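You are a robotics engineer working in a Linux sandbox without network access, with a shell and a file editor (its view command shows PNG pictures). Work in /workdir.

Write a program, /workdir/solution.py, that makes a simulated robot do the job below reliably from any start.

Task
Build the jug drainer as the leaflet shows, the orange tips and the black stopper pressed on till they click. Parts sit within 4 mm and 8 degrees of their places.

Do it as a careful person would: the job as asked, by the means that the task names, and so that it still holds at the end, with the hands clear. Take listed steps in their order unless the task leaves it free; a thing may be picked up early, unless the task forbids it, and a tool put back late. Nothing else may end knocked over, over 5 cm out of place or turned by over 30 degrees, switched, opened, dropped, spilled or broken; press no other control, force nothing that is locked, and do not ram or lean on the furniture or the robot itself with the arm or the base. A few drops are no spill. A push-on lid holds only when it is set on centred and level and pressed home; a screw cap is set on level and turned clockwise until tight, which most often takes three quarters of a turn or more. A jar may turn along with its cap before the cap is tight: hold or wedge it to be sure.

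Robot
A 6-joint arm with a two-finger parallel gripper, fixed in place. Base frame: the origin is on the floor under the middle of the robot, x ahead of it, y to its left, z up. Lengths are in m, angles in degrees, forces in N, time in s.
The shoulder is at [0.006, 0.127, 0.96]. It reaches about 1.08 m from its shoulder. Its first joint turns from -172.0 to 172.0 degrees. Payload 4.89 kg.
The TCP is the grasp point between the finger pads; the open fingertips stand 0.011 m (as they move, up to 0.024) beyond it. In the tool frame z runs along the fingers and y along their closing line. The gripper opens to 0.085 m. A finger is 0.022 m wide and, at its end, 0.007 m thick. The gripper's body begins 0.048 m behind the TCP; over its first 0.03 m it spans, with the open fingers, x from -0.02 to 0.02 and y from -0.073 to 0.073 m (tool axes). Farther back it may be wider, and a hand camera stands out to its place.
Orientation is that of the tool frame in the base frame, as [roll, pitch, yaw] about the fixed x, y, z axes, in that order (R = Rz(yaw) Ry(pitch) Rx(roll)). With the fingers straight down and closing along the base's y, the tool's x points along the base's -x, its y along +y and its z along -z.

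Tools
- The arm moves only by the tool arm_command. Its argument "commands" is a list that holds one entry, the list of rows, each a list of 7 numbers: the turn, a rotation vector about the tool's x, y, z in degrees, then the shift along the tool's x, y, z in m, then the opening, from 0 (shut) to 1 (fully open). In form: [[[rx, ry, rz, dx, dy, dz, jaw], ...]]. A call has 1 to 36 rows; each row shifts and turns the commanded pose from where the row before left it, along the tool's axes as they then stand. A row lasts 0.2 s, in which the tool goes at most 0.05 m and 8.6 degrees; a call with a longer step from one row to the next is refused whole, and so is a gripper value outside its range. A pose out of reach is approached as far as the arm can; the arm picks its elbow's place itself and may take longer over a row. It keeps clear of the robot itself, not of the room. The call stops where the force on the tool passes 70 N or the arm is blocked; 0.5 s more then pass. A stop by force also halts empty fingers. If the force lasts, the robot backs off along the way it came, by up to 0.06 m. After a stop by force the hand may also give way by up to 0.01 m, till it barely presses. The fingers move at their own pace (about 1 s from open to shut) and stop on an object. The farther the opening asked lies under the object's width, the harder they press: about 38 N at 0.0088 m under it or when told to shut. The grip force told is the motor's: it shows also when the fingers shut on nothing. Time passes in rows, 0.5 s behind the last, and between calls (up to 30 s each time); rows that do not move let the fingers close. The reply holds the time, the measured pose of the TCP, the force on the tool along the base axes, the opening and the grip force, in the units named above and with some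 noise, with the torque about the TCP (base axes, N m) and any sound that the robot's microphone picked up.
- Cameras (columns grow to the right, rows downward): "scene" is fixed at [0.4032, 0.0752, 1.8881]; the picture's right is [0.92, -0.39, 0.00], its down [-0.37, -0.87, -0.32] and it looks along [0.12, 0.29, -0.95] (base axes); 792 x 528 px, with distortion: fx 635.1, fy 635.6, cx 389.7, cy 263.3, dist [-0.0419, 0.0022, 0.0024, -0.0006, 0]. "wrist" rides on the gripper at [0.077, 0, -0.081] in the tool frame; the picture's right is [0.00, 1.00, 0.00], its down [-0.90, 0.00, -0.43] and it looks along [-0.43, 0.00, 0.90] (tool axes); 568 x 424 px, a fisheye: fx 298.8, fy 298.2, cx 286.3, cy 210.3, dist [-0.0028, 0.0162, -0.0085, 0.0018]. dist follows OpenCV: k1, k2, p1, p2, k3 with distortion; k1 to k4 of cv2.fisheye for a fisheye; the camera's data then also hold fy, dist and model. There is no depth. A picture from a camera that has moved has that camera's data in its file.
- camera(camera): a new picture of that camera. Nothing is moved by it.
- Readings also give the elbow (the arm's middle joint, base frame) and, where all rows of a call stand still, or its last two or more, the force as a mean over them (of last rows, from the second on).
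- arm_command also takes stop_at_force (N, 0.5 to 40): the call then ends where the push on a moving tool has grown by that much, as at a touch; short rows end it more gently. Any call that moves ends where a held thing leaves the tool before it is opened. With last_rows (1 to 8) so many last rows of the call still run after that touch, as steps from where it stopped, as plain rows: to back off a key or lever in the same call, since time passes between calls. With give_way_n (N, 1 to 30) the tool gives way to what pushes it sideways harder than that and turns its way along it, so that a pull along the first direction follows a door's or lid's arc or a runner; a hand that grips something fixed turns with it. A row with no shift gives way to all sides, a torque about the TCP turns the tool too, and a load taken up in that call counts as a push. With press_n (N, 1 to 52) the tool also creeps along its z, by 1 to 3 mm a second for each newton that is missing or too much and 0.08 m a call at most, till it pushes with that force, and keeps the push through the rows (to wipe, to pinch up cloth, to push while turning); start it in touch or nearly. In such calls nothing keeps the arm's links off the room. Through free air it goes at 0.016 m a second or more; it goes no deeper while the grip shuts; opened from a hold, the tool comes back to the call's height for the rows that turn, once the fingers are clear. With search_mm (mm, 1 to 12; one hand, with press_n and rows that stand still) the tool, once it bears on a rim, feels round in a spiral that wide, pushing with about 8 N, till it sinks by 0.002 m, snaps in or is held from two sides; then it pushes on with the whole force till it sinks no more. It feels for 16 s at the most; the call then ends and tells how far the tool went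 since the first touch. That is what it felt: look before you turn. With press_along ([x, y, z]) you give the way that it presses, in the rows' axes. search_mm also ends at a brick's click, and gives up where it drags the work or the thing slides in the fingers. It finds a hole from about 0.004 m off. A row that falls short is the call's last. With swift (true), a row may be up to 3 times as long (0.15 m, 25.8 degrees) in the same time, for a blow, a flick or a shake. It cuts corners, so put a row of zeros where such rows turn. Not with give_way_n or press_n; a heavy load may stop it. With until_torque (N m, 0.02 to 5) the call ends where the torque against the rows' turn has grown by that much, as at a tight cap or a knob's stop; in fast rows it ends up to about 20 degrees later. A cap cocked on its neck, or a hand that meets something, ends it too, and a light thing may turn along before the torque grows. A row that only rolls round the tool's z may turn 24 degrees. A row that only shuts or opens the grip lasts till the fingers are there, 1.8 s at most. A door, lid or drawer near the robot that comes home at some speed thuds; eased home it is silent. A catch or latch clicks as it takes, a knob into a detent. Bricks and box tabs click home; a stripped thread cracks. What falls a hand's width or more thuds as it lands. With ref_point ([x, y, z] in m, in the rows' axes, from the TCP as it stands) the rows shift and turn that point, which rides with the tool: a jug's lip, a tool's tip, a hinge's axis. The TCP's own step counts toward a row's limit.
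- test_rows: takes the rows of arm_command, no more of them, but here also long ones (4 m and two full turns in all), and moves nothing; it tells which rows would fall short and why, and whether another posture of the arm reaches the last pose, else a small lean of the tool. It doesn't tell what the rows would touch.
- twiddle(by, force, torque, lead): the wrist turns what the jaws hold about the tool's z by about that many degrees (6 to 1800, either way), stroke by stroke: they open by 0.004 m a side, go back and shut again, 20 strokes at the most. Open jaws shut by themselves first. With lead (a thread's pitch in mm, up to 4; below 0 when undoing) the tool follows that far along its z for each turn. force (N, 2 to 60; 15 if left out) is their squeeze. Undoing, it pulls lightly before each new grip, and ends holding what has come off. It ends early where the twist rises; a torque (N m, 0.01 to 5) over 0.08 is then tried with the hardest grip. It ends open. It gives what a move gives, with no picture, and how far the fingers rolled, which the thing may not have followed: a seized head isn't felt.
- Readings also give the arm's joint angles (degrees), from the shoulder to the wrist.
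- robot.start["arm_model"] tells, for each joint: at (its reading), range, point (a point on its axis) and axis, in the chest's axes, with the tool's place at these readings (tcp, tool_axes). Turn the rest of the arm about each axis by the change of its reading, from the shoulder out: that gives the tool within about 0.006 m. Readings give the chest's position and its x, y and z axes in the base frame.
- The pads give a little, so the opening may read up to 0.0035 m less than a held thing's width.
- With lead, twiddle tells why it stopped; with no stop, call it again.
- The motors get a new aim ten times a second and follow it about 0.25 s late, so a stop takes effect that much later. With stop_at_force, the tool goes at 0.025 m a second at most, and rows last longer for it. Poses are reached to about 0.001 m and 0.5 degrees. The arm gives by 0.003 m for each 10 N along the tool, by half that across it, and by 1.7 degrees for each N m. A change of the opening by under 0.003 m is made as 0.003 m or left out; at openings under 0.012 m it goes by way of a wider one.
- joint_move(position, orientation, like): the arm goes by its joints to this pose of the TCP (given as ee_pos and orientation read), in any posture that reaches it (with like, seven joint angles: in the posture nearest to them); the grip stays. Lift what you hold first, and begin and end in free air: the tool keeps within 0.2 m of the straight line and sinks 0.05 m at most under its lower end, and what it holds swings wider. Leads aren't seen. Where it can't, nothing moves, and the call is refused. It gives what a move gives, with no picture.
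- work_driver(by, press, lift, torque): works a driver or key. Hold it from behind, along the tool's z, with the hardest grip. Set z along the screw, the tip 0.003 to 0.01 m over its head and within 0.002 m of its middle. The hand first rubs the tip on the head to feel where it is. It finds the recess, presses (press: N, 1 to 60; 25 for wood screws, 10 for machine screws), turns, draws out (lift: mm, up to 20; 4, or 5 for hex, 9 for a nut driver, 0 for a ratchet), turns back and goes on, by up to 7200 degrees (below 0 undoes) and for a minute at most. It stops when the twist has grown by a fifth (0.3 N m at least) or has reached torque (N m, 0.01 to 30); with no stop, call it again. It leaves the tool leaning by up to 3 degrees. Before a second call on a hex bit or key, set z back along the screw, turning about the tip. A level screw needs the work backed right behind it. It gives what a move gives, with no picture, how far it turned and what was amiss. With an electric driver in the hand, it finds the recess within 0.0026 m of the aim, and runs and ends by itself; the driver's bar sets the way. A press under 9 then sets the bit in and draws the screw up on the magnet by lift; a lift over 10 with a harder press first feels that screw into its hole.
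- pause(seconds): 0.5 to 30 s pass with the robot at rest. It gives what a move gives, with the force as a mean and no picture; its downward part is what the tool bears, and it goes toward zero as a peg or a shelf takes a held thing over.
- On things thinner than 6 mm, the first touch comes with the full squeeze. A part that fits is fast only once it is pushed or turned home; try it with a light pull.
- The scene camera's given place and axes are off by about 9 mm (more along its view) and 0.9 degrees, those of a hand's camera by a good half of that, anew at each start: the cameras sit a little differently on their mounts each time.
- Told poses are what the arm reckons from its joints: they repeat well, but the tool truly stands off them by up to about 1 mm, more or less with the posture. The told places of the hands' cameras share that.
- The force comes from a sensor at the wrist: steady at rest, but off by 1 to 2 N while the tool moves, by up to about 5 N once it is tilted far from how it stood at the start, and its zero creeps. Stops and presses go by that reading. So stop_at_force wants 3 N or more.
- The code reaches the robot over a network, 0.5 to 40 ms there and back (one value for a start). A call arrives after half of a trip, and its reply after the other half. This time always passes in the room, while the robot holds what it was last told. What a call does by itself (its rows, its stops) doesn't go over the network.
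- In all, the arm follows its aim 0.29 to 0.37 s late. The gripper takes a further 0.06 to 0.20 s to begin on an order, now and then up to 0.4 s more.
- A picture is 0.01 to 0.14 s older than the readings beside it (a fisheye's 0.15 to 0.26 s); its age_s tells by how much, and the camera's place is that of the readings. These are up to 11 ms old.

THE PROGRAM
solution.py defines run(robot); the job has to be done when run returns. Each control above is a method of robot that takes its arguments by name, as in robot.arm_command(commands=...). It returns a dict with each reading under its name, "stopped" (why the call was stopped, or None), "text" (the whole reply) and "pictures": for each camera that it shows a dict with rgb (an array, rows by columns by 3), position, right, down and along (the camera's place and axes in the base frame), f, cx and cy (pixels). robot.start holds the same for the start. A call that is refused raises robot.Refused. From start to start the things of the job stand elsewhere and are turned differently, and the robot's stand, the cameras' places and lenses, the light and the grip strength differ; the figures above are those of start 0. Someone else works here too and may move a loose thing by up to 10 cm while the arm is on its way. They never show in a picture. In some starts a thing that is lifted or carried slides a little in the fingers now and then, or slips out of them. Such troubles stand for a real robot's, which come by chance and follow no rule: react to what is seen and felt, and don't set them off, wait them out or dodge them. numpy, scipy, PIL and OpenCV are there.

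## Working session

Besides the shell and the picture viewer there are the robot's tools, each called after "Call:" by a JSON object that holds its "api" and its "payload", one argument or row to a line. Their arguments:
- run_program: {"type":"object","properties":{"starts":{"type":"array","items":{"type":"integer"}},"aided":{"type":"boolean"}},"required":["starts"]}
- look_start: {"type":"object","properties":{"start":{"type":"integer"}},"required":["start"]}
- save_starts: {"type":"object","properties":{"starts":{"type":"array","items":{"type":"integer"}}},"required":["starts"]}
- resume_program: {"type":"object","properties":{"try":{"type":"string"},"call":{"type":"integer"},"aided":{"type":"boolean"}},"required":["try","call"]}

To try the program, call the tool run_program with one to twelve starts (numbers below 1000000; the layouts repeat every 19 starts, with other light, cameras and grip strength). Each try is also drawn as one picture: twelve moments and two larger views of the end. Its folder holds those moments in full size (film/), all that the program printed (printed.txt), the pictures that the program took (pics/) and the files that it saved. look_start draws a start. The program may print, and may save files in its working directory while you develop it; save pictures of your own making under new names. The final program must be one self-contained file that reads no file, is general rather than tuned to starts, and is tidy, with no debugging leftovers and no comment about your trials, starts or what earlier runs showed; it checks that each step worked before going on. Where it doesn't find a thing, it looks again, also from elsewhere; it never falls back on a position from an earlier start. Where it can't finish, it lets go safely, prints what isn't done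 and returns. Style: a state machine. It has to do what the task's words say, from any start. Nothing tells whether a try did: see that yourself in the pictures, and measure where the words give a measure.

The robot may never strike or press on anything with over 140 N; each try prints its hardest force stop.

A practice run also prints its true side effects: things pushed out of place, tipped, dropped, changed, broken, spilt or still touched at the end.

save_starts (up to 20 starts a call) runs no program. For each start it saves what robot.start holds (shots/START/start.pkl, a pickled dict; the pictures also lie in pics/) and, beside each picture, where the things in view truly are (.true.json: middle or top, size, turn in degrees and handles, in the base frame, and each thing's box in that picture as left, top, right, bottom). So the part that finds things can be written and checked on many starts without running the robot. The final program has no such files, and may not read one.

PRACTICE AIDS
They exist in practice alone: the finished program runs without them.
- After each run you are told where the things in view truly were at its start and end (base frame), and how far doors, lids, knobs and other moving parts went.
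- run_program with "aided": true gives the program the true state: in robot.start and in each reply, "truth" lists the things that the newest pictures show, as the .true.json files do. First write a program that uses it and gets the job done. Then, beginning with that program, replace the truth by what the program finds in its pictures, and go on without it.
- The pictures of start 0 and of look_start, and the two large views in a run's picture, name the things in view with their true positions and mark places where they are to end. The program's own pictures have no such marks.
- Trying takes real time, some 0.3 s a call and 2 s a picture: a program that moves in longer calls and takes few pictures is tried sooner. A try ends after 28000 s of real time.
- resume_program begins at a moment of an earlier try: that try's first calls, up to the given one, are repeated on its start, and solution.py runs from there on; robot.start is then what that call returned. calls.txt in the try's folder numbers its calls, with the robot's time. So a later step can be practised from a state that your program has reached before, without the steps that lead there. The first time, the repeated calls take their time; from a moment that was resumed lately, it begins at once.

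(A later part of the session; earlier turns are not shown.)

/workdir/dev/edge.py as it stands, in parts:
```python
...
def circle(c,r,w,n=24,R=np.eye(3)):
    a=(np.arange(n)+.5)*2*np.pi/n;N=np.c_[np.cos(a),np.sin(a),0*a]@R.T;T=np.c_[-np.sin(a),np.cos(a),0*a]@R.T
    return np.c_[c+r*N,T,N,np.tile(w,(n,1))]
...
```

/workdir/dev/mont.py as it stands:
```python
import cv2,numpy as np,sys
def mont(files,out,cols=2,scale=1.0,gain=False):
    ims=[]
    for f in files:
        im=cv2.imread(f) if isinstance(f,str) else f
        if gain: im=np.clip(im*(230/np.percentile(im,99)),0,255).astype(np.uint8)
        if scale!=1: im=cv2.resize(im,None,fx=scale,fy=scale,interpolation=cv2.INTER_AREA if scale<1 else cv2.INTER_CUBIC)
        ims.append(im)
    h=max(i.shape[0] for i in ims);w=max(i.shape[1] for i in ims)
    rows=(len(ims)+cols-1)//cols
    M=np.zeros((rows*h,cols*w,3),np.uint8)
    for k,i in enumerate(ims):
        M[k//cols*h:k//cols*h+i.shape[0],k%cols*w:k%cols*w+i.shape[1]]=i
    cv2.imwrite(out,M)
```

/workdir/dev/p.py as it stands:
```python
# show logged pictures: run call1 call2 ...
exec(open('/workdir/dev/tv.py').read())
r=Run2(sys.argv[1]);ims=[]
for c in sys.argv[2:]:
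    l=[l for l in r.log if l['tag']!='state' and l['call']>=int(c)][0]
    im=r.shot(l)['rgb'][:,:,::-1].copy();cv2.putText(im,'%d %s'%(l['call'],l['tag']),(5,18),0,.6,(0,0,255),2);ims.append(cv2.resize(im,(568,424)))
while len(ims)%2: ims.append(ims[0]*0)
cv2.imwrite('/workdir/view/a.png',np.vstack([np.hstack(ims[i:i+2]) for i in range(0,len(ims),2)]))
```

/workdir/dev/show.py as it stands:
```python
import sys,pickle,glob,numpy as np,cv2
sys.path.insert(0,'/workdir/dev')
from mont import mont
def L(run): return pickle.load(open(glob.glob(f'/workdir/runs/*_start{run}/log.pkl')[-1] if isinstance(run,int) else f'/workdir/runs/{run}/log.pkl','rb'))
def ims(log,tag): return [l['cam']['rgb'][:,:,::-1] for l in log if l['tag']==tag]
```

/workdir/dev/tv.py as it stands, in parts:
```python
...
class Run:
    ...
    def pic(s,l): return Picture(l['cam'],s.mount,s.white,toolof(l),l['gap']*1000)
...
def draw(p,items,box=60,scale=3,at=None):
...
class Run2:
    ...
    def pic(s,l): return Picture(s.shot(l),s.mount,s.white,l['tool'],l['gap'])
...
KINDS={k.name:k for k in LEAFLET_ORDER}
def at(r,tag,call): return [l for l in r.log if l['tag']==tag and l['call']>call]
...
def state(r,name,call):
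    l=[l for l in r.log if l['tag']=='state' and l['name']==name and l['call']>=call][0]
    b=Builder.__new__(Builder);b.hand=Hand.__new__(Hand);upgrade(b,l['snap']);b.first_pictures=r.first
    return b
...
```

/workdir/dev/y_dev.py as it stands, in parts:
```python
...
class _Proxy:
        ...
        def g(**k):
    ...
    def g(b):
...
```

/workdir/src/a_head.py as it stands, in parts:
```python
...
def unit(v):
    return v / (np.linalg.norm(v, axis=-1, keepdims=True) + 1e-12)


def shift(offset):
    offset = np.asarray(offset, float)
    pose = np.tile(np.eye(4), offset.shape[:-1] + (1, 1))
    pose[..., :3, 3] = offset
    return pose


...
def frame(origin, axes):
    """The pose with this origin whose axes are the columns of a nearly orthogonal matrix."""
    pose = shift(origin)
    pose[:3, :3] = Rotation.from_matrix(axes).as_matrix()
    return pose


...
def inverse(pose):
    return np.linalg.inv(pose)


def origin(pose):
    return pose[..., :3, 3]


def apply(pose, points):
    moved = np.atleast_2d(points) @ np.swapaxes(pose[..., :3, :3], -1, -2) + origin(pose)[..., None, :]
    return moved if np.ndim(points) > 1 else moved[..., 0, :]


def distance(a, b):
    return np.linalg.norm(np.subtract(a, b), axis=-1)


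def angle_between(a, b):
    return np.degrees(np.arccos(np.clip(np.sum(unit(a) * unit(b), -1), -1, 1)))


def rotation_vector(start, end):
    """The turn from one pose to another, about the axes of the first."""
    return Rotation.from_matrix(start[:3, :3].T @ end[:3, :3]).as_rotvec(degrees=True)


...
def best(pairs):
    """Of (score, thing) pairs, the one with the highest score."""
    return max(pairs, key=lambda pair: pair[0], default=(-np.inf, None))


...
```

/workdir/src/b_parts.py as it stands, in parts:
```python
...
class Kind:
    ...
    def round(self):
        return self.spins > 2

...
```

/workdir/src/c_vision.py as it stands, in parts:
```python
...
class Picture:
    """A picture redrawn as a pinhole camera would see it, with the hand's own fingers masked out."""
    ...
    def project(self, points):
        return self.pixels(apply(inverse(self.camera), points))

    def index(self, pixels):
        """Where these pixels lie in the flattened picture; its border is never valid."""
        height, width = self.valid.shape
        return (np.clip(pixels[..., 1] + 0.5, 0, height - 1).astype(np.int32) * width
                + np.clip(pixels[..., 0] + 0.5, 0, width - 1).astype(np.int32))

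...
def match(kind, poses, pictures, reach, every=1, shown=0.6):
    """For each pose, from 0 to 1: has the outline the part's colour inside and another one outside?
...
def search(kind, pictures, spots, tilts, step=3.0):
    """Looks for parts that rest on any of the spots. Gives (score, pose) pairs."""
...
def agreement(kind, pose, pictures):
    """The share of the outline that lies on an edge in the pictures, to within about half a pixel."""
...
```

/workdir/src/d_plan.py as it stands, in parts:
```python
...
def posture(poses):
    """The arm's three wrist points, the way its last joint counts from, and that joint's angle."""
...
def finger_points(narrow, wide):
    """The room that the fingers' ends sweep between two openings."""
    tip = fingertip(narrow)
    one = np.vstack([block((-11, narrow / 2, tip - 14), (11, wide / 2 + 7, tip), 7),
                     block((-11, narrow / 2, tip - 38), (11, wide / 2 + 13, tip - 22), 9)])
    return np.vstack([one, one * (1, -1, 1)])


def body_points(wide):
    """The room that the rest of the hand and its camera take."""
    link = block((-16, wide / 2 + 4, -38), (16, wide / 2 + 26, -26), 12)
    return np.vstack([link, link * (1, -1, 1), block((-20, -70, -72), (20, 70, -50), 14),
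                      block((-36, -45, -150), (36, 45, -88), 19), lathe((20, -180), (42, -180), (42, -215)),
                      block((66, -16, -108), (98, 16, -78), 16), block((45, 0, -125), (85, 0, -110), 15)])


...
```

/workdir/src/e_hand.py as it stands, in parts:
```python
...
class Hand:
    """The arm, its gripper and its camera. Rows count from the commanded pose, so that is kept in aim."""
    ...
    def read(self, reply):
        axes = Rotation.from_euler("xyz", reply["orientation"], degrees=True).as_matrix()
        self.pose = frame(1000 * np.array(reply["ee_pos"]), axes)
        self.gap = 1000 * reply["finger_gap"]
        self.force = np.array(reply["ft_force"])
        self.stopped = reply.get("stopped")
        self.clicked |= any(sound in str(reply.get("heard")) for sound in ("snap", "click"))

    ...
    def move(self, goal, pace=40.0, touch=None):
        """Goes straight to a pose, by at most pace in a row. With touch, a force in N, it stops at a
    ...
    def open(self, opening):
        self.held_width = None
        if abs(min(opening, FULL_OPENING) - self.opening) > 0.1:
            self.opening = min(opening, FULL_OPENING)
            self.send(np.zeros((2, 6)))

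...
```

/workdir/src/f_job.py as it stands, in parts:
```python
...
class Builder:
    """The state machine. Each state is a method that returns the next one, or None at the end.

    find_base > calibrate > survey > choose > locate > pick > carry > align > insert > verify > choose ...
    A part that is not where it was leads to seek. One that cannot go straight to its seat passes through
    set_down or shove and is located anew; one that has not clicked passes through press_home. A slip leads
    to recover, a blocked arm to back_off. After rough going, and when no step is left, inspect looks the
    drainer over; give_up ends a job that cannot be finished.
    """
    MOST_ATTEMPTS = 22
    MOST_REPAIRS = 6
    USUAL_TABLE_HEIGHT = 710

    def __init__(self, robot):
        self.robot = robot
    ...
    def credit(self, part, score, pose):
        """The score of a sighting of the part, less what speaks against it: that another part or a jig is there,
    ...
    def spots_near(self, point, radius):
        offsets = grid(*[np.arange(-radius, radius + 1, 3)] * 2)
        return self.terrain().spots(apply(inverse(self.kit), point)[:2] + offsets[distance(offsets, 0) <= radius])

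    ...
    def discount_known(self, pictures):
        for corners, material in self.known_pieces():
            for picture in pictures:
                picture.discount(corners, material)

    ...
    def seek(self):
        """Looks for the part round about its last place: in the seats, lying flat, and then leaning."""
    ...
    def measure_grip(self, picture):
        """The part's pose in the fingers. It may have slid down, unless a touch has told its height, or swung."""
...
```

View /workdir/runs/017_start44/film.png

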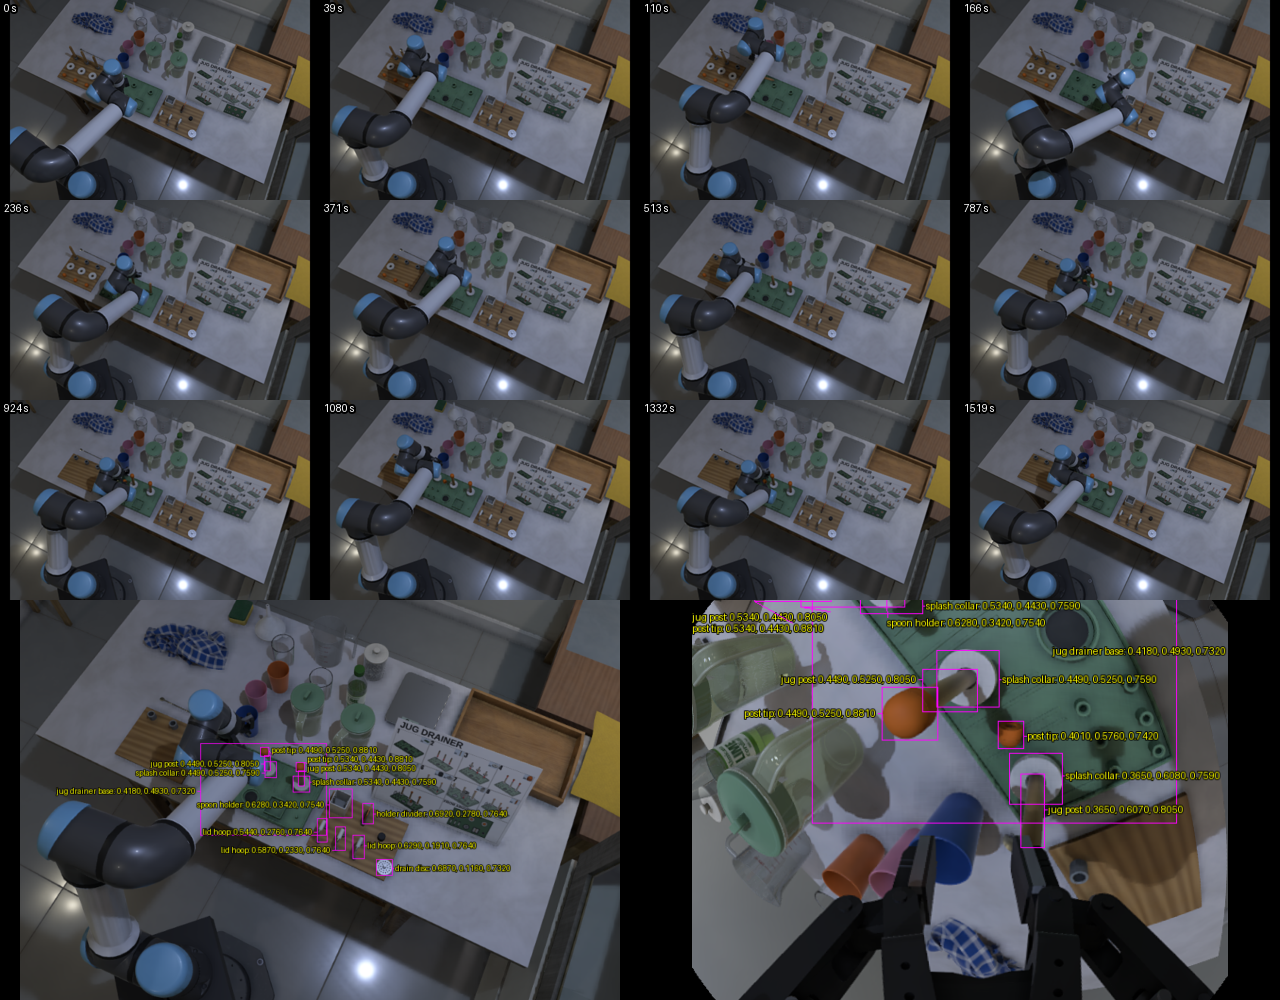

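```bash
cd /workdir && export OMP_NUM_THREADS=1 OPENBLAS_NUM_THREADS=1 && python dev/p.py 017_start42 411 415 423 432; awk '/PICK call 400/,/LOCATE call 426/' runs/017_start42/o.txt | cut -c1-200
```

```text
PICK call 400 t=691 hoop 0
   plan cost 8.0 final True w 58 lean 49->45 gap 58.0 [-17.    0.   79.4]
CARRY call 407 t=708 hoop 0
ALIGN call 410 t=715 hoop 0
   slip [-1.2 -0.  -1.4] [0.  0.2 0. ] goal z 811.5
INSERT call 416 t=719 hoop 0
   > 417 {'stop_at_force': 5} {'stopped': "stopped in row 13: the force on the tool changed by as much as was asked; the commanded pose now lies on the row's line, as far along as the tool got"} [-1.9
   > 418 {'press_n': 8, 'press_along': [0.7071067811865476, -0.002468263286463074, 0.7071024732500577]} {} [-3.5, 1.7, 6.9] z 810.2
VERIFY call 421 t=729 hoop 0
   [-154.5  -53.5   65.5] tilt 0 ERR [  -7.5 -109.7   60.8] true tilt 88 seat None
CHOOSE call 426 t=738 hoop 0
LOCATE call 426 t=738 hoop 0
```

View /workdir/view/a.png

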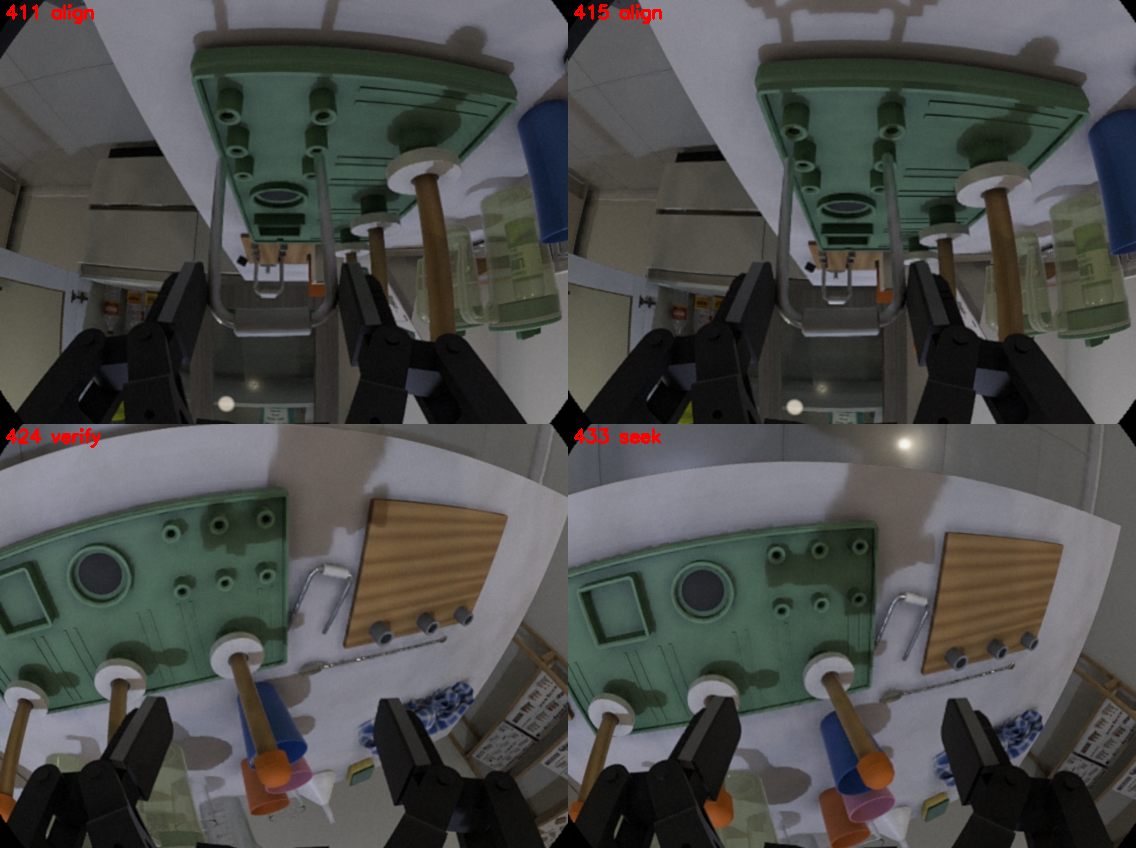

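```bash
cd /workdir && export OMP_NUM_THREADS=1 OPENBLAS_NUM_THREADS=1 && cat > dev/t19.py <<'E'
exec(open('/workdir/dev/tv.py').read())
r=Run2('017_start42');b=state(r,'align',410);l=at(r,'align',410)[0];p=r.pic(l);b.hand.pose=l['tool']
print([t for t in l['truth'] if 'hoop' in t['name']])
nominal=l['tool']@inverse(b.plan.grip);g=b.measure_grip(p);print(apply(nominal,HOOP.middle),apply(g,HOOP.middle),match(HOOP,g[None],[p],2.5,shown=.15),agreement(HOOP,g,[p]))
ims=[draw(p,[(HOOP,g)],130,2)]
b=state(r,'seek',430);ls=at(r,'seek',430)[:3];ps=[r.pic(l) for l in ls]
t=[t for t in ls[1]['truth'] if 'hoop' in t['name'] and t['tilt']>50][0];c=np.array(t['centre'])*1000;print(t)
s,q=best(search(HOOP,ps,b.spots_near(c,12),[88]));print(s,apply(q,HOOP.middle)-c,b.credit(b.part,s,q),agreement(HOOP,q,ps),[match(HOOP,q[None],ps,k) for k in(1,1.5,2,3)])
ims+=[draw(p,[(HOOP,q)],65,4) for p in ps[:2]]
b.discount_known(ps);f=search(HOOP,ps,b.spots_near(b.part.middle,170),[0,88]);print([(round(s,2),round(distance(apply(q,HOOP.middle),c)),round(agreement(HOOP,q,ps),2)) for s,q in sorted(f,key=lambda x:-x[0])[:8]])
mont(ims,'/workdir/view/a.png',3)
E
python dev/t19.py
```

```text
[{'name': 'lid hoop', 'centre': [0.74, 0.078, 0.764], 'size': [0.012, 0.06, 0.091], 'yaw': 134.0, 'tilt': 0, 'foot_top_z': [0.719, 0.81]}, {'name': 'lid hoop', 'centre': [0.698, 0.121, 0.764], 'size': [0.012, 0.06, 0.091], 'yaw': 134.0, 'tilt': 0, 'foot_top_z': [0.719, 0.81]}, {'name': 'lid hoop', 'centre': [0.384, 0.439, 0.81], 'size': [0.012, 0.06, 0.091], 'yaw': 138.0, 'tilt': 7, 'foot_top_z': [0.763, 0.856]}]
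[381.04 442.74 810.82] [382.51 441.36 809.08] [0.73] 0.42501079425294314
{'name': 'lid hoop', 'centre': [0.389, 0.552, 0.715], 'size': [0.012, 0.06, 0.091], 'yaw': 28.0, 'tilt': 88, 'foot_top_z': [0.707, 0.722]}
0.7907019058863322 [-1.35  0.81  0.12] 0.5379477035258962 0.44253813121418295 [array([0.62]), array([0.7]), array([0.77]), array([0.8])]
[(np.float64(0.73), 4, np.float64(0.41)), (np.float64(0.72), 1, np.float64(0.39)), (np.float64(0.72), 2, np.float64(0.45)), (np.float64(0.72), 4, np.float64(0.42)), (np.float64(0.68), 3, np.float64(0.44)), (np.float64(0.68), 5, np.float64(0.44)), (np.float64(0.66), 4, np.float64(0.31)), (np.float64(0.64), 15, np.float64(0.34))]
```

View /workdir/view/a.png

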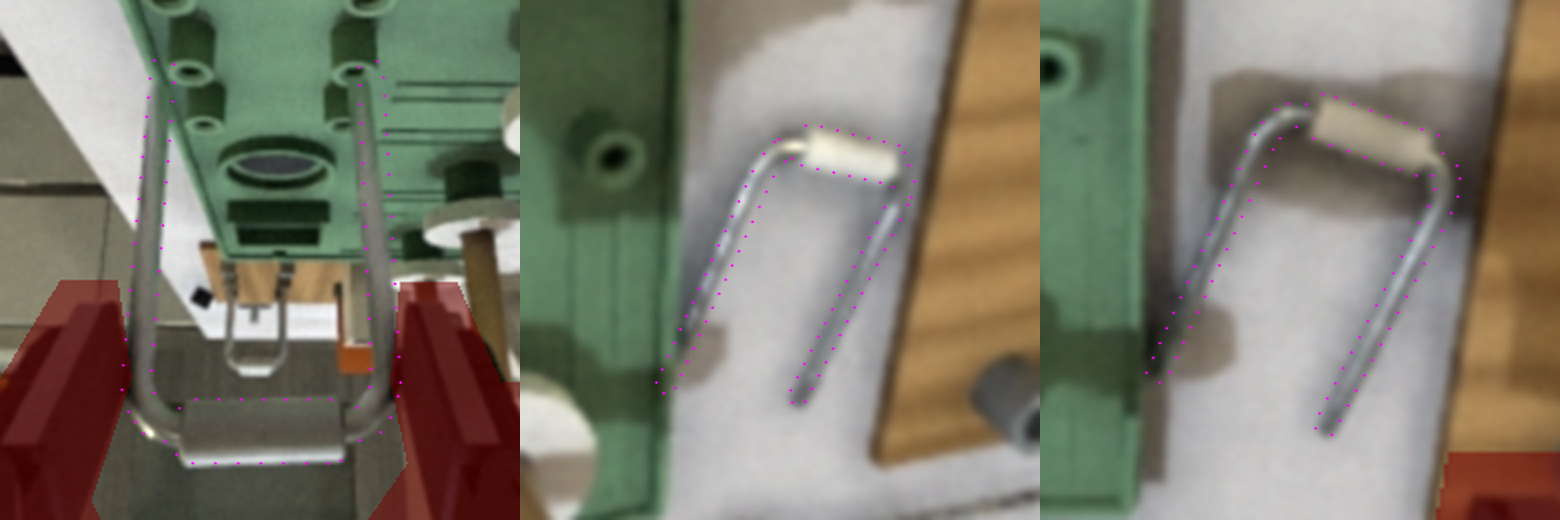

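```bash
cd /workdir && export OMP_NUM_THREADS=1 OPENBLAS_NUM_THREADS=1 && cat > dev/t19.py <<'E'
exec(open('/workdir/dev/tv.py').read())
r=Run2('017_start45');b=state(r,'seek',608);ls=at(r,'seek',608)[:3]+at(r,'locate',616)[:3];ps=[r.pic(l) for l in ls]
t=[t for t in ls[1]['truth'] if 'disc' in t['name']][0];c=np.array(t['centre'])*1000;print(t)
ims=[]
for P in ps[:3],ps[3:]:
    s,q=best(search(DISC,P,b.spots_near(c,12),[132]));print(s,apply(q,DISC.middle)-c,angle_between(q[:3,2],Z),agreement(DISC,q,P),[match(DISC,q[None],P,k) for k in(1,1.5,2,3)])
    ims+=[draw(p,[(DISC,q)],50,3,c) for p in P]
mont(ims,'/workdir/view/a.png',3)
E
python dev/t19.py
```

```text
{'name': 'drain disc', 'centre': [0.565, 0.265, 0.732], 'size': [0.048, 0.048, 0.026], 'yaw': 122.0, 'tilt': 132, 'foot_top_z': [0.7, 0.763]}
0.5433468321959177 [-18.55   5.95   0.39] 99.90099649245423 0.237833140657244 [array([0.4]), array([0.47]), array([0.53]), array([0.58])]
0.4035623570283254 [-13.27  -1.85   4.15] 112.20712609156566 0.1361770089196125 [array([0.31]), array([0.36]), array([0.4]), array([0.42])]
```

View /workdir/view/a.png

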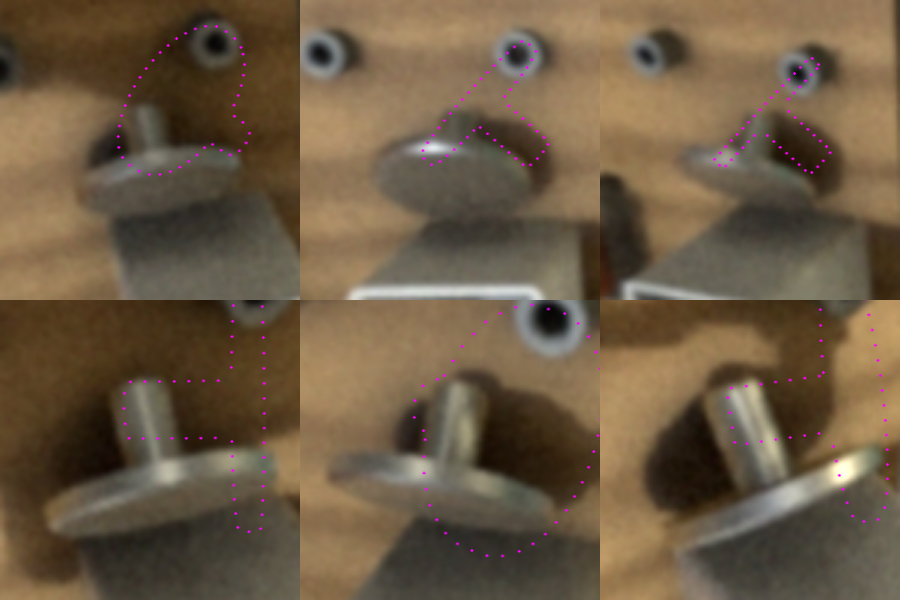

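```bash
cd /workdir && export OMP_NUM_THREADS=1 OPENBLAS_NUM_THREADS=1 && cat > dev/t19.py <<'E'
exec(open('/workdir/dev/tv.py').read())
import re
r=Run2('017_start44');S=[l for l in r.log if l['tag']=='state'];txt=open('/workdir/runs/017_start44/o.txt').read()
for s,n in zip(S,S[1:]):
    if s['name']=='pick' and s['call']>350:
        b=state(r,n['name'],n['call']);seg=txt[txt.index('PICK call %d '%s['call']):];seg=seg[:seg.index('CHOOSE')]
        m=re.search(r"\} (\[.*?\]) z (\S+)",seg)
        if not m: print(seg[:300]);continue
        T=b.plan.start@b.plan.grip;z0=origin(T)[2];T=shift((float(m[2])-z0)*Z)@T
        tops=[apply(inverse(T),apply(b.base,(x,45,h))).round() for x,h in((-118,170),(0,182))]
        print(s['call'],'early %.0f'%(float(m[2])-z0),'tops',*tops,'collars',*[apply(inverse(T),apply(b.base,(x,45,54))).round() for x in(-118,0)],m[1],'open',b.plan.opening)
r=Run2('017_start41')
for c in(210,233):
    b=state(r,'back_off',c);T=b.hand.pose;G=shift(28*Z)@b.plan.start@b.plan.grip;print(origin(T),origin(G),rotation_vector(G,T),posture(G)[2],angle_between(G[:3,2],-Z),posture(G)[0],b.hand.stopped)
r=Run2('017_start45');b=state(r,'back_off',658);G=b.hand.pose;print(G,posture(G),b.hand.stopped)
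E
python dev/t19.py
```

```text
363 early 32 tops [-53.   3. -84.] [ 41. -70. -89.] collars [-39.  33.  27.] [ 56. -37.  34.] [0.2, -0.3, -0.1] open 37
384 early 29 tops [-55.   1. -84.] [ 40. -69. -90.] collars [-41.  31.  27.] [ 56. -36.  32.] [0.2, -0.3, -0.5] open 37
405 early 31 tops [-54.   3. -84.] [ 39. -70. -90.] collars [-39.  33.  27.] [ 56. -37.  33.] [-0.1, 0.1, 0.3] open 37
426 early 31 tops [-55.   3. -84.] [ 39. -70. -90.] collars [-39.  33.  27.] [ 56. -37.  32.] [0.6, -0.2, 0.3] open 37
447 early 21 tops [-57.   0. -92.] [  36.  -72. -100.] collars [-40.  30.  19.] [ 55. -39.  23.] [0.1, 0.2, -0.6] open 37
468 early 31 tops [-55.   2. -83.] [ 40. -69. -89.] collars [-40.  32.  28.] [ 56. -36.  34.] [0.0, -0.3, 0.1] open 37
489 early 33 tops [-52.   4. -83.] [ 41. -70. -88.] collars [-38.  34.  28.] [ 56. -37.  35.] [0.1, 0.1, 0.7] open 37
510 early 31 tops [-54.   3. -84.] [ 40. -69. -89.] collars [-39.  32.  28.] [ 56. -37.  33.] [0.3, 0.1, 0.0] open 37
531 early 30 tops [-55.   2. -83.] [ 40. -70. -89.] collars [-40.  32.  28.] [ 56. -37.  34.] [0.6, 0.1, 0.5] open 37
552 early 21 tops [-58.  -0. -92.] [  36.  -72. -100.] collars [-41.  30.  19.] [ 56. -39.  22.] [0.0, 0.4, 0.2] open 37
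573 early 29 tops [-56.   2. -84.] [ 38. -70. -92.] collars [-39.  32.  26.] [ 56. -37.  31.] [0.2, 0.0, -1.8] open 37
594 early 20 tops [-59.  -0. -92.] [  35.  -72. -101.] collars [-41.  30.  19.] [ 55. -39.  21.] [0.0, 0.2, -0.2] open 37
615 early 29 tops [-55.   1. -85.] [ 40. -70. -91.] collars [-40.  31.  26.] [ 56. -37.  32.] [0.1, 0.2, -1.0] open 37
636 early 29 tops [-55.   1. -84.] [ 40. -69. -90.] collars [-41.  31.  27.] [ 56. -36.  32.] [0.5, -0.1, -1.0] open 37
657 early 30 tops [-55.   1. -84.] [ 40. -69. -90.] collars [-41.  31.  27.] [ 56. -36.  33.] [0.4, -0.5, -0.9] open 37
678 early 30 tops [-56.   2. -84.] [ 38. -69. -92.] collars [-39.  32.  26.] [ 57. -36.  30.] [0.2, -0.1, -1.1] open 37
699 early 30 tops [-54.   2. -84.] [ 40. -69. -91.] collars [-39.  32.  27.] [ 57. -36.  32.] [0.2, -0.8, -1.1] open 37
720 early 31 tops [-54.   3. -83.] [ 40. -69. -90.] collars [-39.  32.  28.] [ 57. -37.  33.] [-0.4, -0.8, -0.2] open 37
741 early 30 tops [-56.   2. -84.] [ 39. -69. -92.] collars [-39.  32.  27.] [ 57. -36.  31.] [-0.5, -0.6, -1.4] open 37
762 early 29 tops [-56.   3. -84.] [ 37. -71. -91.] collars [-39.  33.  27.] [ 56. -38.  31.] [0.0, -0.7, -1.2] open 37
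783 early 31 tops [-54.   3. -84.] [ 39. -70. -90.] collars [-39.  33.  27.] [ 56. -37.  32.] [0.0, -0.6, -0.1] open 37
[368.  499.5 789.2] [366.03 498.2  782.06] [-0.82 -0.7  -0.17] 113.34190530211428 7.50007305225507 [[ 352.71  526.84 1021.99]
 [ 286.01  452.52 1027.16]
 [ 385.75  363.02 1027.16]] None
[365.6 498.4 788.7] [364.64 496.54 782.06] [ 0.33 -1.3   0.19] 65.69432333389513 7.500005244439844 [[ 334.56  506.2  1021.99]
 [ 267.84  431.91 1016.62]
 [ 367.53  342.37 1016.62]] None
[[ -0.83  -0.42   0.38 202.8 ]
 [ -0.35   0.91   0.23 343.5 ]
 [ -0.44   0.06  -0.9  928.3 ]
 [  0.     0.     0.     1.  ]] (array([[ 111.9 ,  287.75, 1145.54],
       [  56.56,  215.63, 1103.87],
       [ 162.87,  134.05, 1103.87]]), array([-0.55, -0.72, -0.42]), np.float64(26.563216530678247)) None
```

```bash
cd /workdir && export OMP_NUM_THREADS=1 OPENBLAS_NUM_THREADS=1 && cat > dev/t19.py <<'E'
exec(open('/workdir/dev/tv.py').read())
r=Run2('017_start41');S=[l for l in r.log if l['tag']=='state']
for s,n in zip(S,S[1:]):
    if s['name']=='pick' and 200<s['call']<400 and n['snap']['kind']=='collar':
        b=state(r,n['name'],n['call']);G=b.plan.start@b.plan.grip;T=b.hand.pose if n['name']=='back_off' else G
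        print(s['call'],n['name'],'early %.0f'%(origin(T)-origin(G))[2],*[apply(inverse(T),apply(b.base,(x,45,h))).round() for x,h in((-118,170),(0,170),(0,160))],b.hand.force,'c%.1f'%b.plan.cost,b.plan.opening,'lean %.0f'%angle_between(T[:3,2],-Z))
# closest that post tops have been to the hand in picks that worked
out=[]
for f in sorted(glob.glob('/workdir/runs/01[4-7]*/log.pkl')):
    r=Run2(f.split('/')[-2]);S=[l for l in r.log if l['tag']=='state']
    for s,n in zip(S,S[1:]):
        if s['name']=='pick' and n['name'] in('carry','set_down'):
            d=n['snap'];T=d['plan']['start']@d['plan']['grip']
            for p in d['parts']:
                if p['kind'] in('post','orange tip') and p['pose'] is not None and (p['seat'] is not None or p['kind']=='post') and distance(origin(p['pose']),origin(d['plan']['start']))>5:
                    k=KINDS[p['kind']];q=apply(inverse(T)@p['pose'],k.surface);q=q[(q[:,2]<-75)]
                    if len(q):
                        i=distance(q[:,:2],0).argmin()
                        if distance(q[i,:2],0)<62: out.append((r.name,s['call'],q[i].round().tolist()))
for o in out: print(*o)
E
python dev/t19.py
```

```text
204 back_off early 35 [  52.  -34. -100.] [-54.  17. -84.] [-52.  17. -74.] [-0.6  0.9 16. ] c6.3 65 lean 8
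227 back_off early 35 [  53.   26. -101.] [-56. -17. -84.] [-54. -17. -74.] [-0.9  0.7 16.2] c6.9 65 lean 9
255 back_off early 35 [  52.   28. -101.] [-56. -17. -84.] [-54. -17. -74.] [-0.8  0.9 16.9] c9.9 65 lean 9
283 back_off early 35 [  51.   32. -100.] [-54. -21. -84.] [-52. -20. -74.] [ 0.2  0.6 16.8] c12.1 65 lean 9
306 back_off early 35 [  52.   31. -100.] [-53. -21. -84.] [-51. -21. -74.] [ 0.1  0.5 16.7] c15.1 65 lean 9
329 back_off early 35 [  51.  -30. -100.] [-56.  16. -84.] [-55.  16. -74.] [ 0.3  0.7 15.4] c10.4 65 lean 9
352 carry early 0 [ -47.   36. -131.] [  56.  -20. -118.] [  54.  -20. -108.] [ 0.4  0.5 -0.5] c7.7 65 lean 8
383 carry early 0 [ 147. -308. -139.] [ 194. -416. -139.] [ 194. -416. -129.] [0.1 0.3 0.3] c0.8 65 lean 0
015_start21 159 [-52.0, 20.0, -115.0]
015_start21 159 [51.0, 32.0, -104.0]
015_start21 538 [-54.0, -3.0, -133.0]
015_start21 538 [-49.0, -5.0, -148.0]
015_start21 712 [-55.0, 16.0, -80.0]
015_start21 712 [-50.0, 17.0, -90.0]
015_start21 755 [-51.0, -1.0, -78.0]
015_start27 294 [-54.0, -23.0, -76.0]
017_start41 352 [-42.0, 31.0, -121.0]
017_start41 352 [43.0, -17.0, -79.0]
```

```bash
cd /workdir && cat src/[a-x]_*.py > solution.py && cat >> solution.py <<'E'

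def run(robot):
    import pickle
    h=Hand(robot);out=[]
    c=robot.start['pictures']['scene'];eye=1000*np.array(c['position']);at=eye+520*np.array(c['along'])
    z=unit(np.array([.75,.66,0]));
    h.move(shift(250*Z)@h.aim)
    for x in (np.cross(Z,z),Z):
        T=frame(at+90*z,np.c_[x,np.cross(z,x),z])
        try: h.move(T)
        except Blocked: print('blocked')
        s=robot.camera(camera='scene')['pictures']['scene'];out.append((s,h.pose))
    pickle.dump(out,open('hand.pkl','wb'))
E
```

```text
(no output)
```

Call:
{"api": "run_program", "payload": {
  "starts": [0],
  "aided": true
}}

```text
start 0: the program ran to its end; ended at 12 s after 5 calls; force stops 0; side effects: none; picture: runs/018_start0/film.png
truly, at the start (base frame, m): jug drainer base middle [0.41, 0.556, 0.732], turned -45.0 degrees; jug post middle [0.158, 0.912, 0.794], turned -132.0 degrees; splash collar middle [0.111, 0.86, 0.724], turned -132.0 degrees; lid hoop middle [0.626, 0.267, 0.764], turned 130.0 degrees; jug post middle [0.222, 0.855, 0.794], turned -132.0 degrees; splash collar middle [0.175, 0.802, 0.724], turned -132.0 degrees; lid hoop middle [0.588, 0.313, 0.764], turned 130.0 degrees; jug post middle [0.286, 0.797, 0.794], turned -132.0 degrees; splash collar middle [0.24, 0.745, 0.724], turned -132.0 degrees; lid hoop middle [0.55, 0.36, 0.764], turned 130.0 degrees; drain disc middle [0.685, 0.155, 0.729], turned 107.0 degrees; spoon holder middle [0.639, 0.418, 0.754], turned 40.0 degrees; holder divider middle [0.697, 0.348, 0.764], turned 130.0 degrees; post tip middle [0.062, 0.804, 0.73], turned -132.0 degrees; post tip middle [0.126, 0.747, 0.73], turned -132.0 degrees; post tip middle [0.19, 0.69, 0.73], turned -132.0 degrees
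truly, at the end (base frame, m): jug drainer base middle [0.41, 0.556, 0.732], turned -45.0 degrees; jug post middle [0.158, 0.912, 0.794], turned -132.0 degrees; splash collar middle [0.111, 0.86, 0.724], turned -132.0 degrees; lid hoop middle [0.626, 0.267, 0.764], turned 130.0 degrees; jug post middle [0.222, 0.855, 0.794], turned -132.0 degrees; splash collar middle [0.175, 0.802, 0.724], turned -132.0 degrees; lid hoop middle [0.588, 0.313, 0.764], turned 130.0 degrees; jug post middle [0.286, 0.797, 0.794], turned -132.0 degrees; splash collar middle [0.24, 0.745, 0.724], turned -132.0 degrees; drain disc middle [0.685, 0.155, 0.729], turned 107.0 degrees; spoon holder middle [0.639, 0.418, 0.754], turned 40.0 degrees; post tip middle [0.062, 0.804, 0.73], turned -132.0 degrees; post tip middle [0.126, 0.747, 0.73], turned -132.0 degrees; post tip middle [0.19, 0.69, 0.73], turned -132.0 degrees; drain stopper middle [0.754, 0.294, 0.728], turned -144.0 degrees
blocked
```

```bash
cd /workdir && export OMP_NUM_THREADS=1 OPENBLAS_NUM_THREADS=1 && cat > dev/t19.py <<'E'
exec(open('/workdir/dev/tv.py').read())
ims=[]
for s,T in pickle.load(open('/workdir/runs/018_start0/hand.pkl','rb')):
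    p=Picture(s,np.eye(4));c=p.project(apply(T,(0,0,-100))).astype(int);o=c-(190,190)
    im=np.clip(p.rgb[:,:,::-1]**.6*230,0,255).astype(np.uint8)[max(o[1],0):o[1]+380,o[0]:o[0]+380];o[1]=max(o[1],0);im=cv2.resize(im,None,fx=2.2,fy=2.2,interpolation=cv2.INTER_CUBIC)
    for q in (p.project(apply(T,np.vstack([finger_points(85,85),body_points(85)])))-o+.5)*2.2: cv2.circle(im,(int(q[0]),int(q[1])),1,(255,0,255),-1)
    ims.append(im);print(T)
mont(ims,'/workdir/view/a.png',2)
E
python dev/t19.py
```

```text
[[  -0.66    0.      0.75  534.8 ]
 [   0.75    0.      0.66  286.4 ]
 [  -0.      1.     -0.   1394.8 ]
 [   0.      0.      0.      1.  ]]
[[  -0.04    0.66    0.75  534.7 ]
 [   0.06   -0.75    0.66  286.3 ]
 [   1.      0.07   -0.01 1395.  ]
 [   0.      0.      0.      1.  ]]
```

View /workdir/view/a.png

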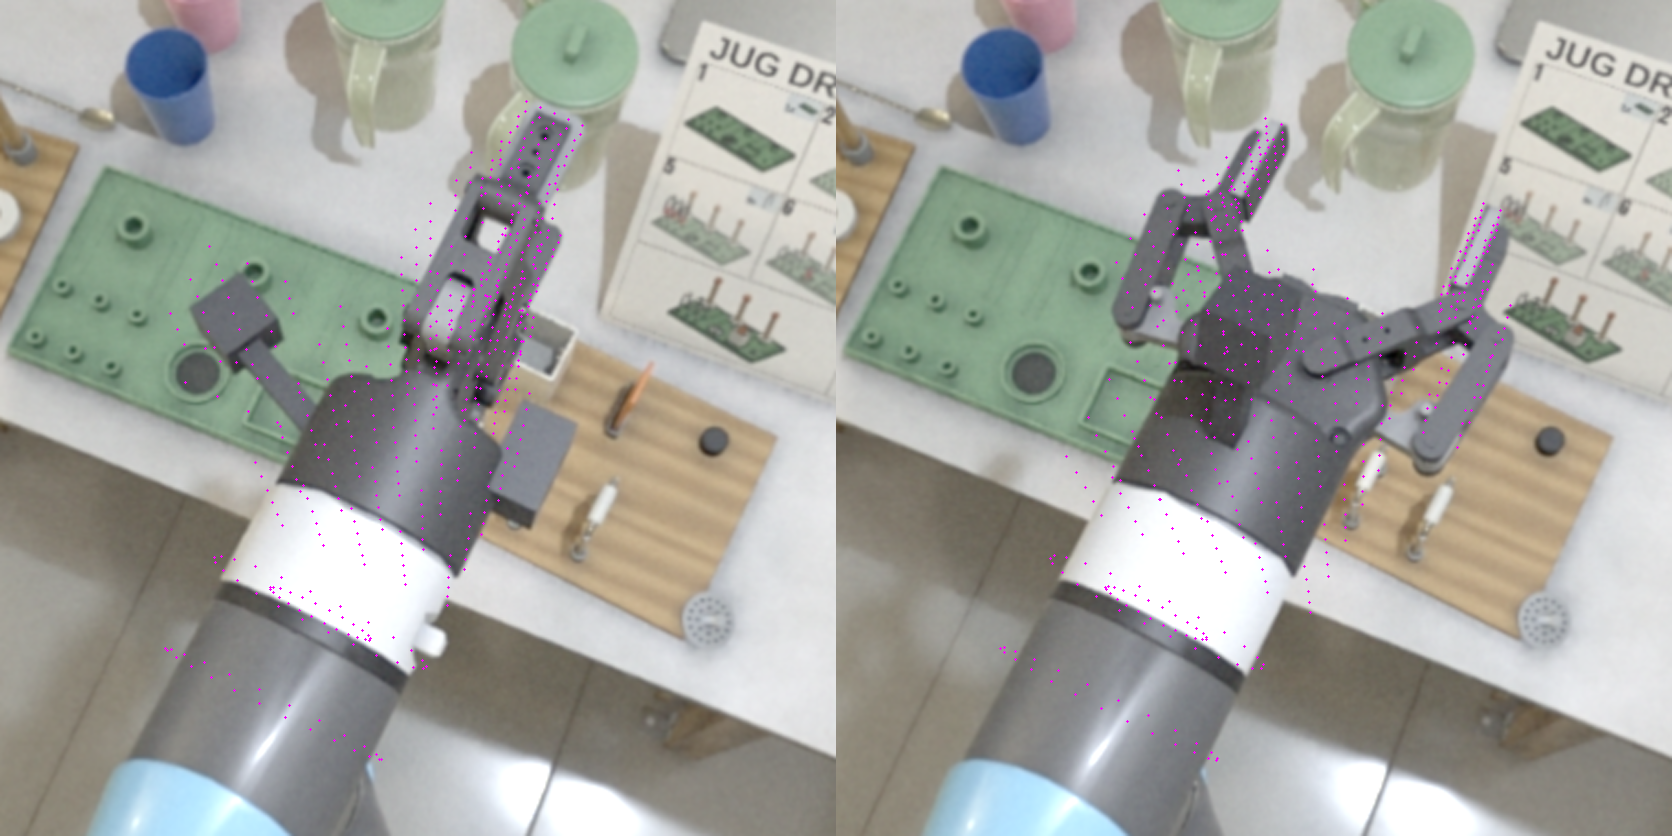

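```bash
cd /workdir && export OMP_NUM_THREADS=1 OPENBLAS_NUM_THREADS=1 && cat > dev/t19.py <<'E'
exec(open('/workdir/dev/tv.py').read())
r=Run2('017_start45');b=state(r,'seek',656);print(b.hand.aim.round(4).tolist());calls=[]
class H(Exception):pass
def tr(goal,*a,**k): print(goal.round(4).tolist(),posture(goal));raise H
b.hand.travel=tr;b.hand.rise=lambda *a:print('rise',a)
try: b.seek()
except H: pass
E
python dev/t19.py; tail -32 runs/017_start45/calls.txt | head -14
```

```text
[[-0.774, -0.2676, 0.5739, 176.8015], [-0.1985, 0.9632, 0.1813, 356.5383], [-0.6012, 0.0264, -0.7986, 829.2276], [0.0, 0.0, 0.0, 1.0]]
rise (np.float64(101.07818942671997),)
[[-0.7192, -0.6705, -0.1821, 263.9388], [-0.6899, 0.6584, 0.3009, 313.4128], [-0.0819, 0.342, -0.9361, 920.3682], [0.0, 0.0, 0.0, 1.0]] (array([[ 308.  ,  240.6 , 1146.91],
       [ 215.03,  204.32, 1153.33],
       [ 263.73,   79.49, 1153.33]]), array([-0.93, -0.36,  0.06]), np.float64(-23.987046020106487))
647 1137.3 s arm_command
648 1137.3 s camera
649 1139.3 s arm_command
650 1139.3 s camera
651 1151.3 s arm_command
652 1151.3 s camera
653 1153.9 s arm_command
654 1153.9 s camera
655 1156.4 s arm_command
656 1156.5 s camera
657 1159.4 s arm_command
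658 1161.1 s arm_command
659 1162.2 s arm_command
660 1163.2 s arm_command
```

```bash
cd /workdir && cat src/[a-x]_*.py > solution.py && cat >> solution.py <<'E'

def run(robot):
    h=Hand(robot);rd=h.read
    def read(o): rd(o);print(origin(h.pose).round(1),np.round(o['joint angles']),posture(h.pose)[0][2].round(),o['text'][:0], [l for l in o['text'].split('\n') if not any(l.startswith(k) for k in('clock','ee_pos','orient','ft_','moment','finger','grip','joint','elbow','chest'))])
    h.read=read
    F=lambda m:frame(np.array(m)[:3,3],np.array(m)[:3,:3])
    A=F([[-0.774, -0.2676, 0.5739, 176.8015], [-0.1985, 0.9632, 0.1813, 356.5383], [-0.6012, 0.0264, -0.7986, 930.2276], [0.0, 0.0, 0.0, 1.0]])
    B=F([[-0.7192, -0.6705, -0.1821, 263.9388], [-0.6899, 0.6584, 0.3009, 313.4128], [-0.0819, 0.342, -0.9361, 920.3682], [0.0, 0.0, 0.0, 1.0]])
    home=h.pose
    for n,g in enumerate([A,B,None,None,A,home]):
        print('move',n)
        try: h.move(g if g is not None else shift(70*unit((origin(home)-origin(h.aim))*(1,1,0)))@h.aim,40 if g is not None else 10)
        except Blocked: print('blocked')
E
```

```text
(no output)
```

Call:
{"api": "run_program", "payload": {
  "starts": [45],
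  "aided": true
}}

```text
start 45: the program ran to its end; ended at 19 s after 6 calls; force stops 0; side effects: none; picture: runs/019_start45/film.png
truly, at the start (base frame, m): jug drainer base middle [0.397, 0.455, 0.732], turned -45.0 degrees; jug post middle [0.125, 0.803, 0.794], turned -132.0 degrees; splash collar middle [0.079, 0.751, 0.724], turned -132.0 degrees; lid hoop middle [0.594, 0.156, 0.764], turned 135.0 degrees; jug post middle [0.189, 0.745, 0.794], turned -132.0 degrees; splash collar middle [0.142, 0.693, 0.724], turned -132.0 degrees; lid hoop middle [0.552, 0.198, 0.764], turned 135.0 degrees; jug post middle [0.253, 0.688, 0.794], turned -132.0 degrees; splash collar middle [0.206, 0.636, 0.724], turned -132.0 degrees; lid hoop middle [0.509, 0.24, 0.764], turned 135.0 degrees; drain disc middle [0.751, 0.06, 0.723], turned 88.0 degrees; spoon holder middle [0.593, 0.307, 0.754], turned 45.0 degrees; holder divider middle [0.657, 0.243, 0.764], turned 135.0 degrees; post tip middle [0.029, 0.696, 0.73], turned -132.0 degrees; post tip middle [0.093, 0.638, 0.73], turned -132.0 degrees; post tip middle [0.157, 0.581, 0.73], turned -132.0 degrees
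truly, at the end (base frame, m): jug drainer base middle [0.397, 0.455, 0.732], turned -45.0 degrees; jug post middle [0.125, 0.803, 0.794], turned -132.0 degrees; splash collar middle [0.079, 0.751, 0.724], turned -132.0 degrees; lid hoop middle [0.594, 0.156, 0.764], turned 135.0 degrees; jug post middle [0.189, 0.745, 0.794], turned -132.0 degrees; splash collar middle [0.142, 0.693, 0.724], turned -132.0 degrees; lid hoop middle [0.552, 0.198, 0.764], turned 135.0 degrees; jug post middle [0.253, 0.688, 0.794], turned -132.0 degrees; splash collar middle [0.206, 0.636, 0.724], turned -132.0 degrees; lid hoop middle [0.509, 0.24, 0.764], turned 135.0 degrees; drain disc middle [0.751, 0.06, 0.723], turned 88.0 degrees; spoon holder middle [0.593, 0.307, 0.754], turned 45.0 degrees; holder divider middle [0.657, 0.243, 0.764], turned 135.0 degrees; post tip middle [0.029, 0.696, 0.73], turned -132.0 degrees; post tip middle [0.093, 0.638, 0.73], turned -132.0 degrees; post tip middle [0.157, 0.581, 0.73], turned -132.0 degrees
move 0
[283.9 258.  956.9] [ 30. -29.   0. 150. 147.  96.  30.] [ 170.   65. 1129.]  ["out of reach, approached as far as the arm can: row 14 (row 14: the arm would meet the robot's body; short by 0.033 m and 5.0 degrees)"]
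blocked
move 1
[263.8 313.6 920.8] [ 21. -15.   0. 138. 120.  70. -24.] [ 264.   79. 1154.]  []
move 2
[312.6 263.3 920.9] [ 10. -14.   0. 137. 115.  71. -36.] [ 284.   41. 1161.]  []
move 3
[360.4 213.1 920.8] [  1. -11.   0. 134. 112.  72. -46.] [ 309.    4. 1166.]  []
move 4
[251.5 298.7 926.8] [ 32. -24.   0. 151. 149.  86.   9.] [ 176.   74. 1112.]  ["out of reach, approached as far as the arm can: row 7 (row 7: the arm would meet the robot's body; short by 0.018 m and 4.0 degrees)"]
blocked
move 5
[ 560.9    3.2 1026.7] [-15.   1.   0. 106. 107.  90. -15.] [ 429. -100. 1269.]  []
```

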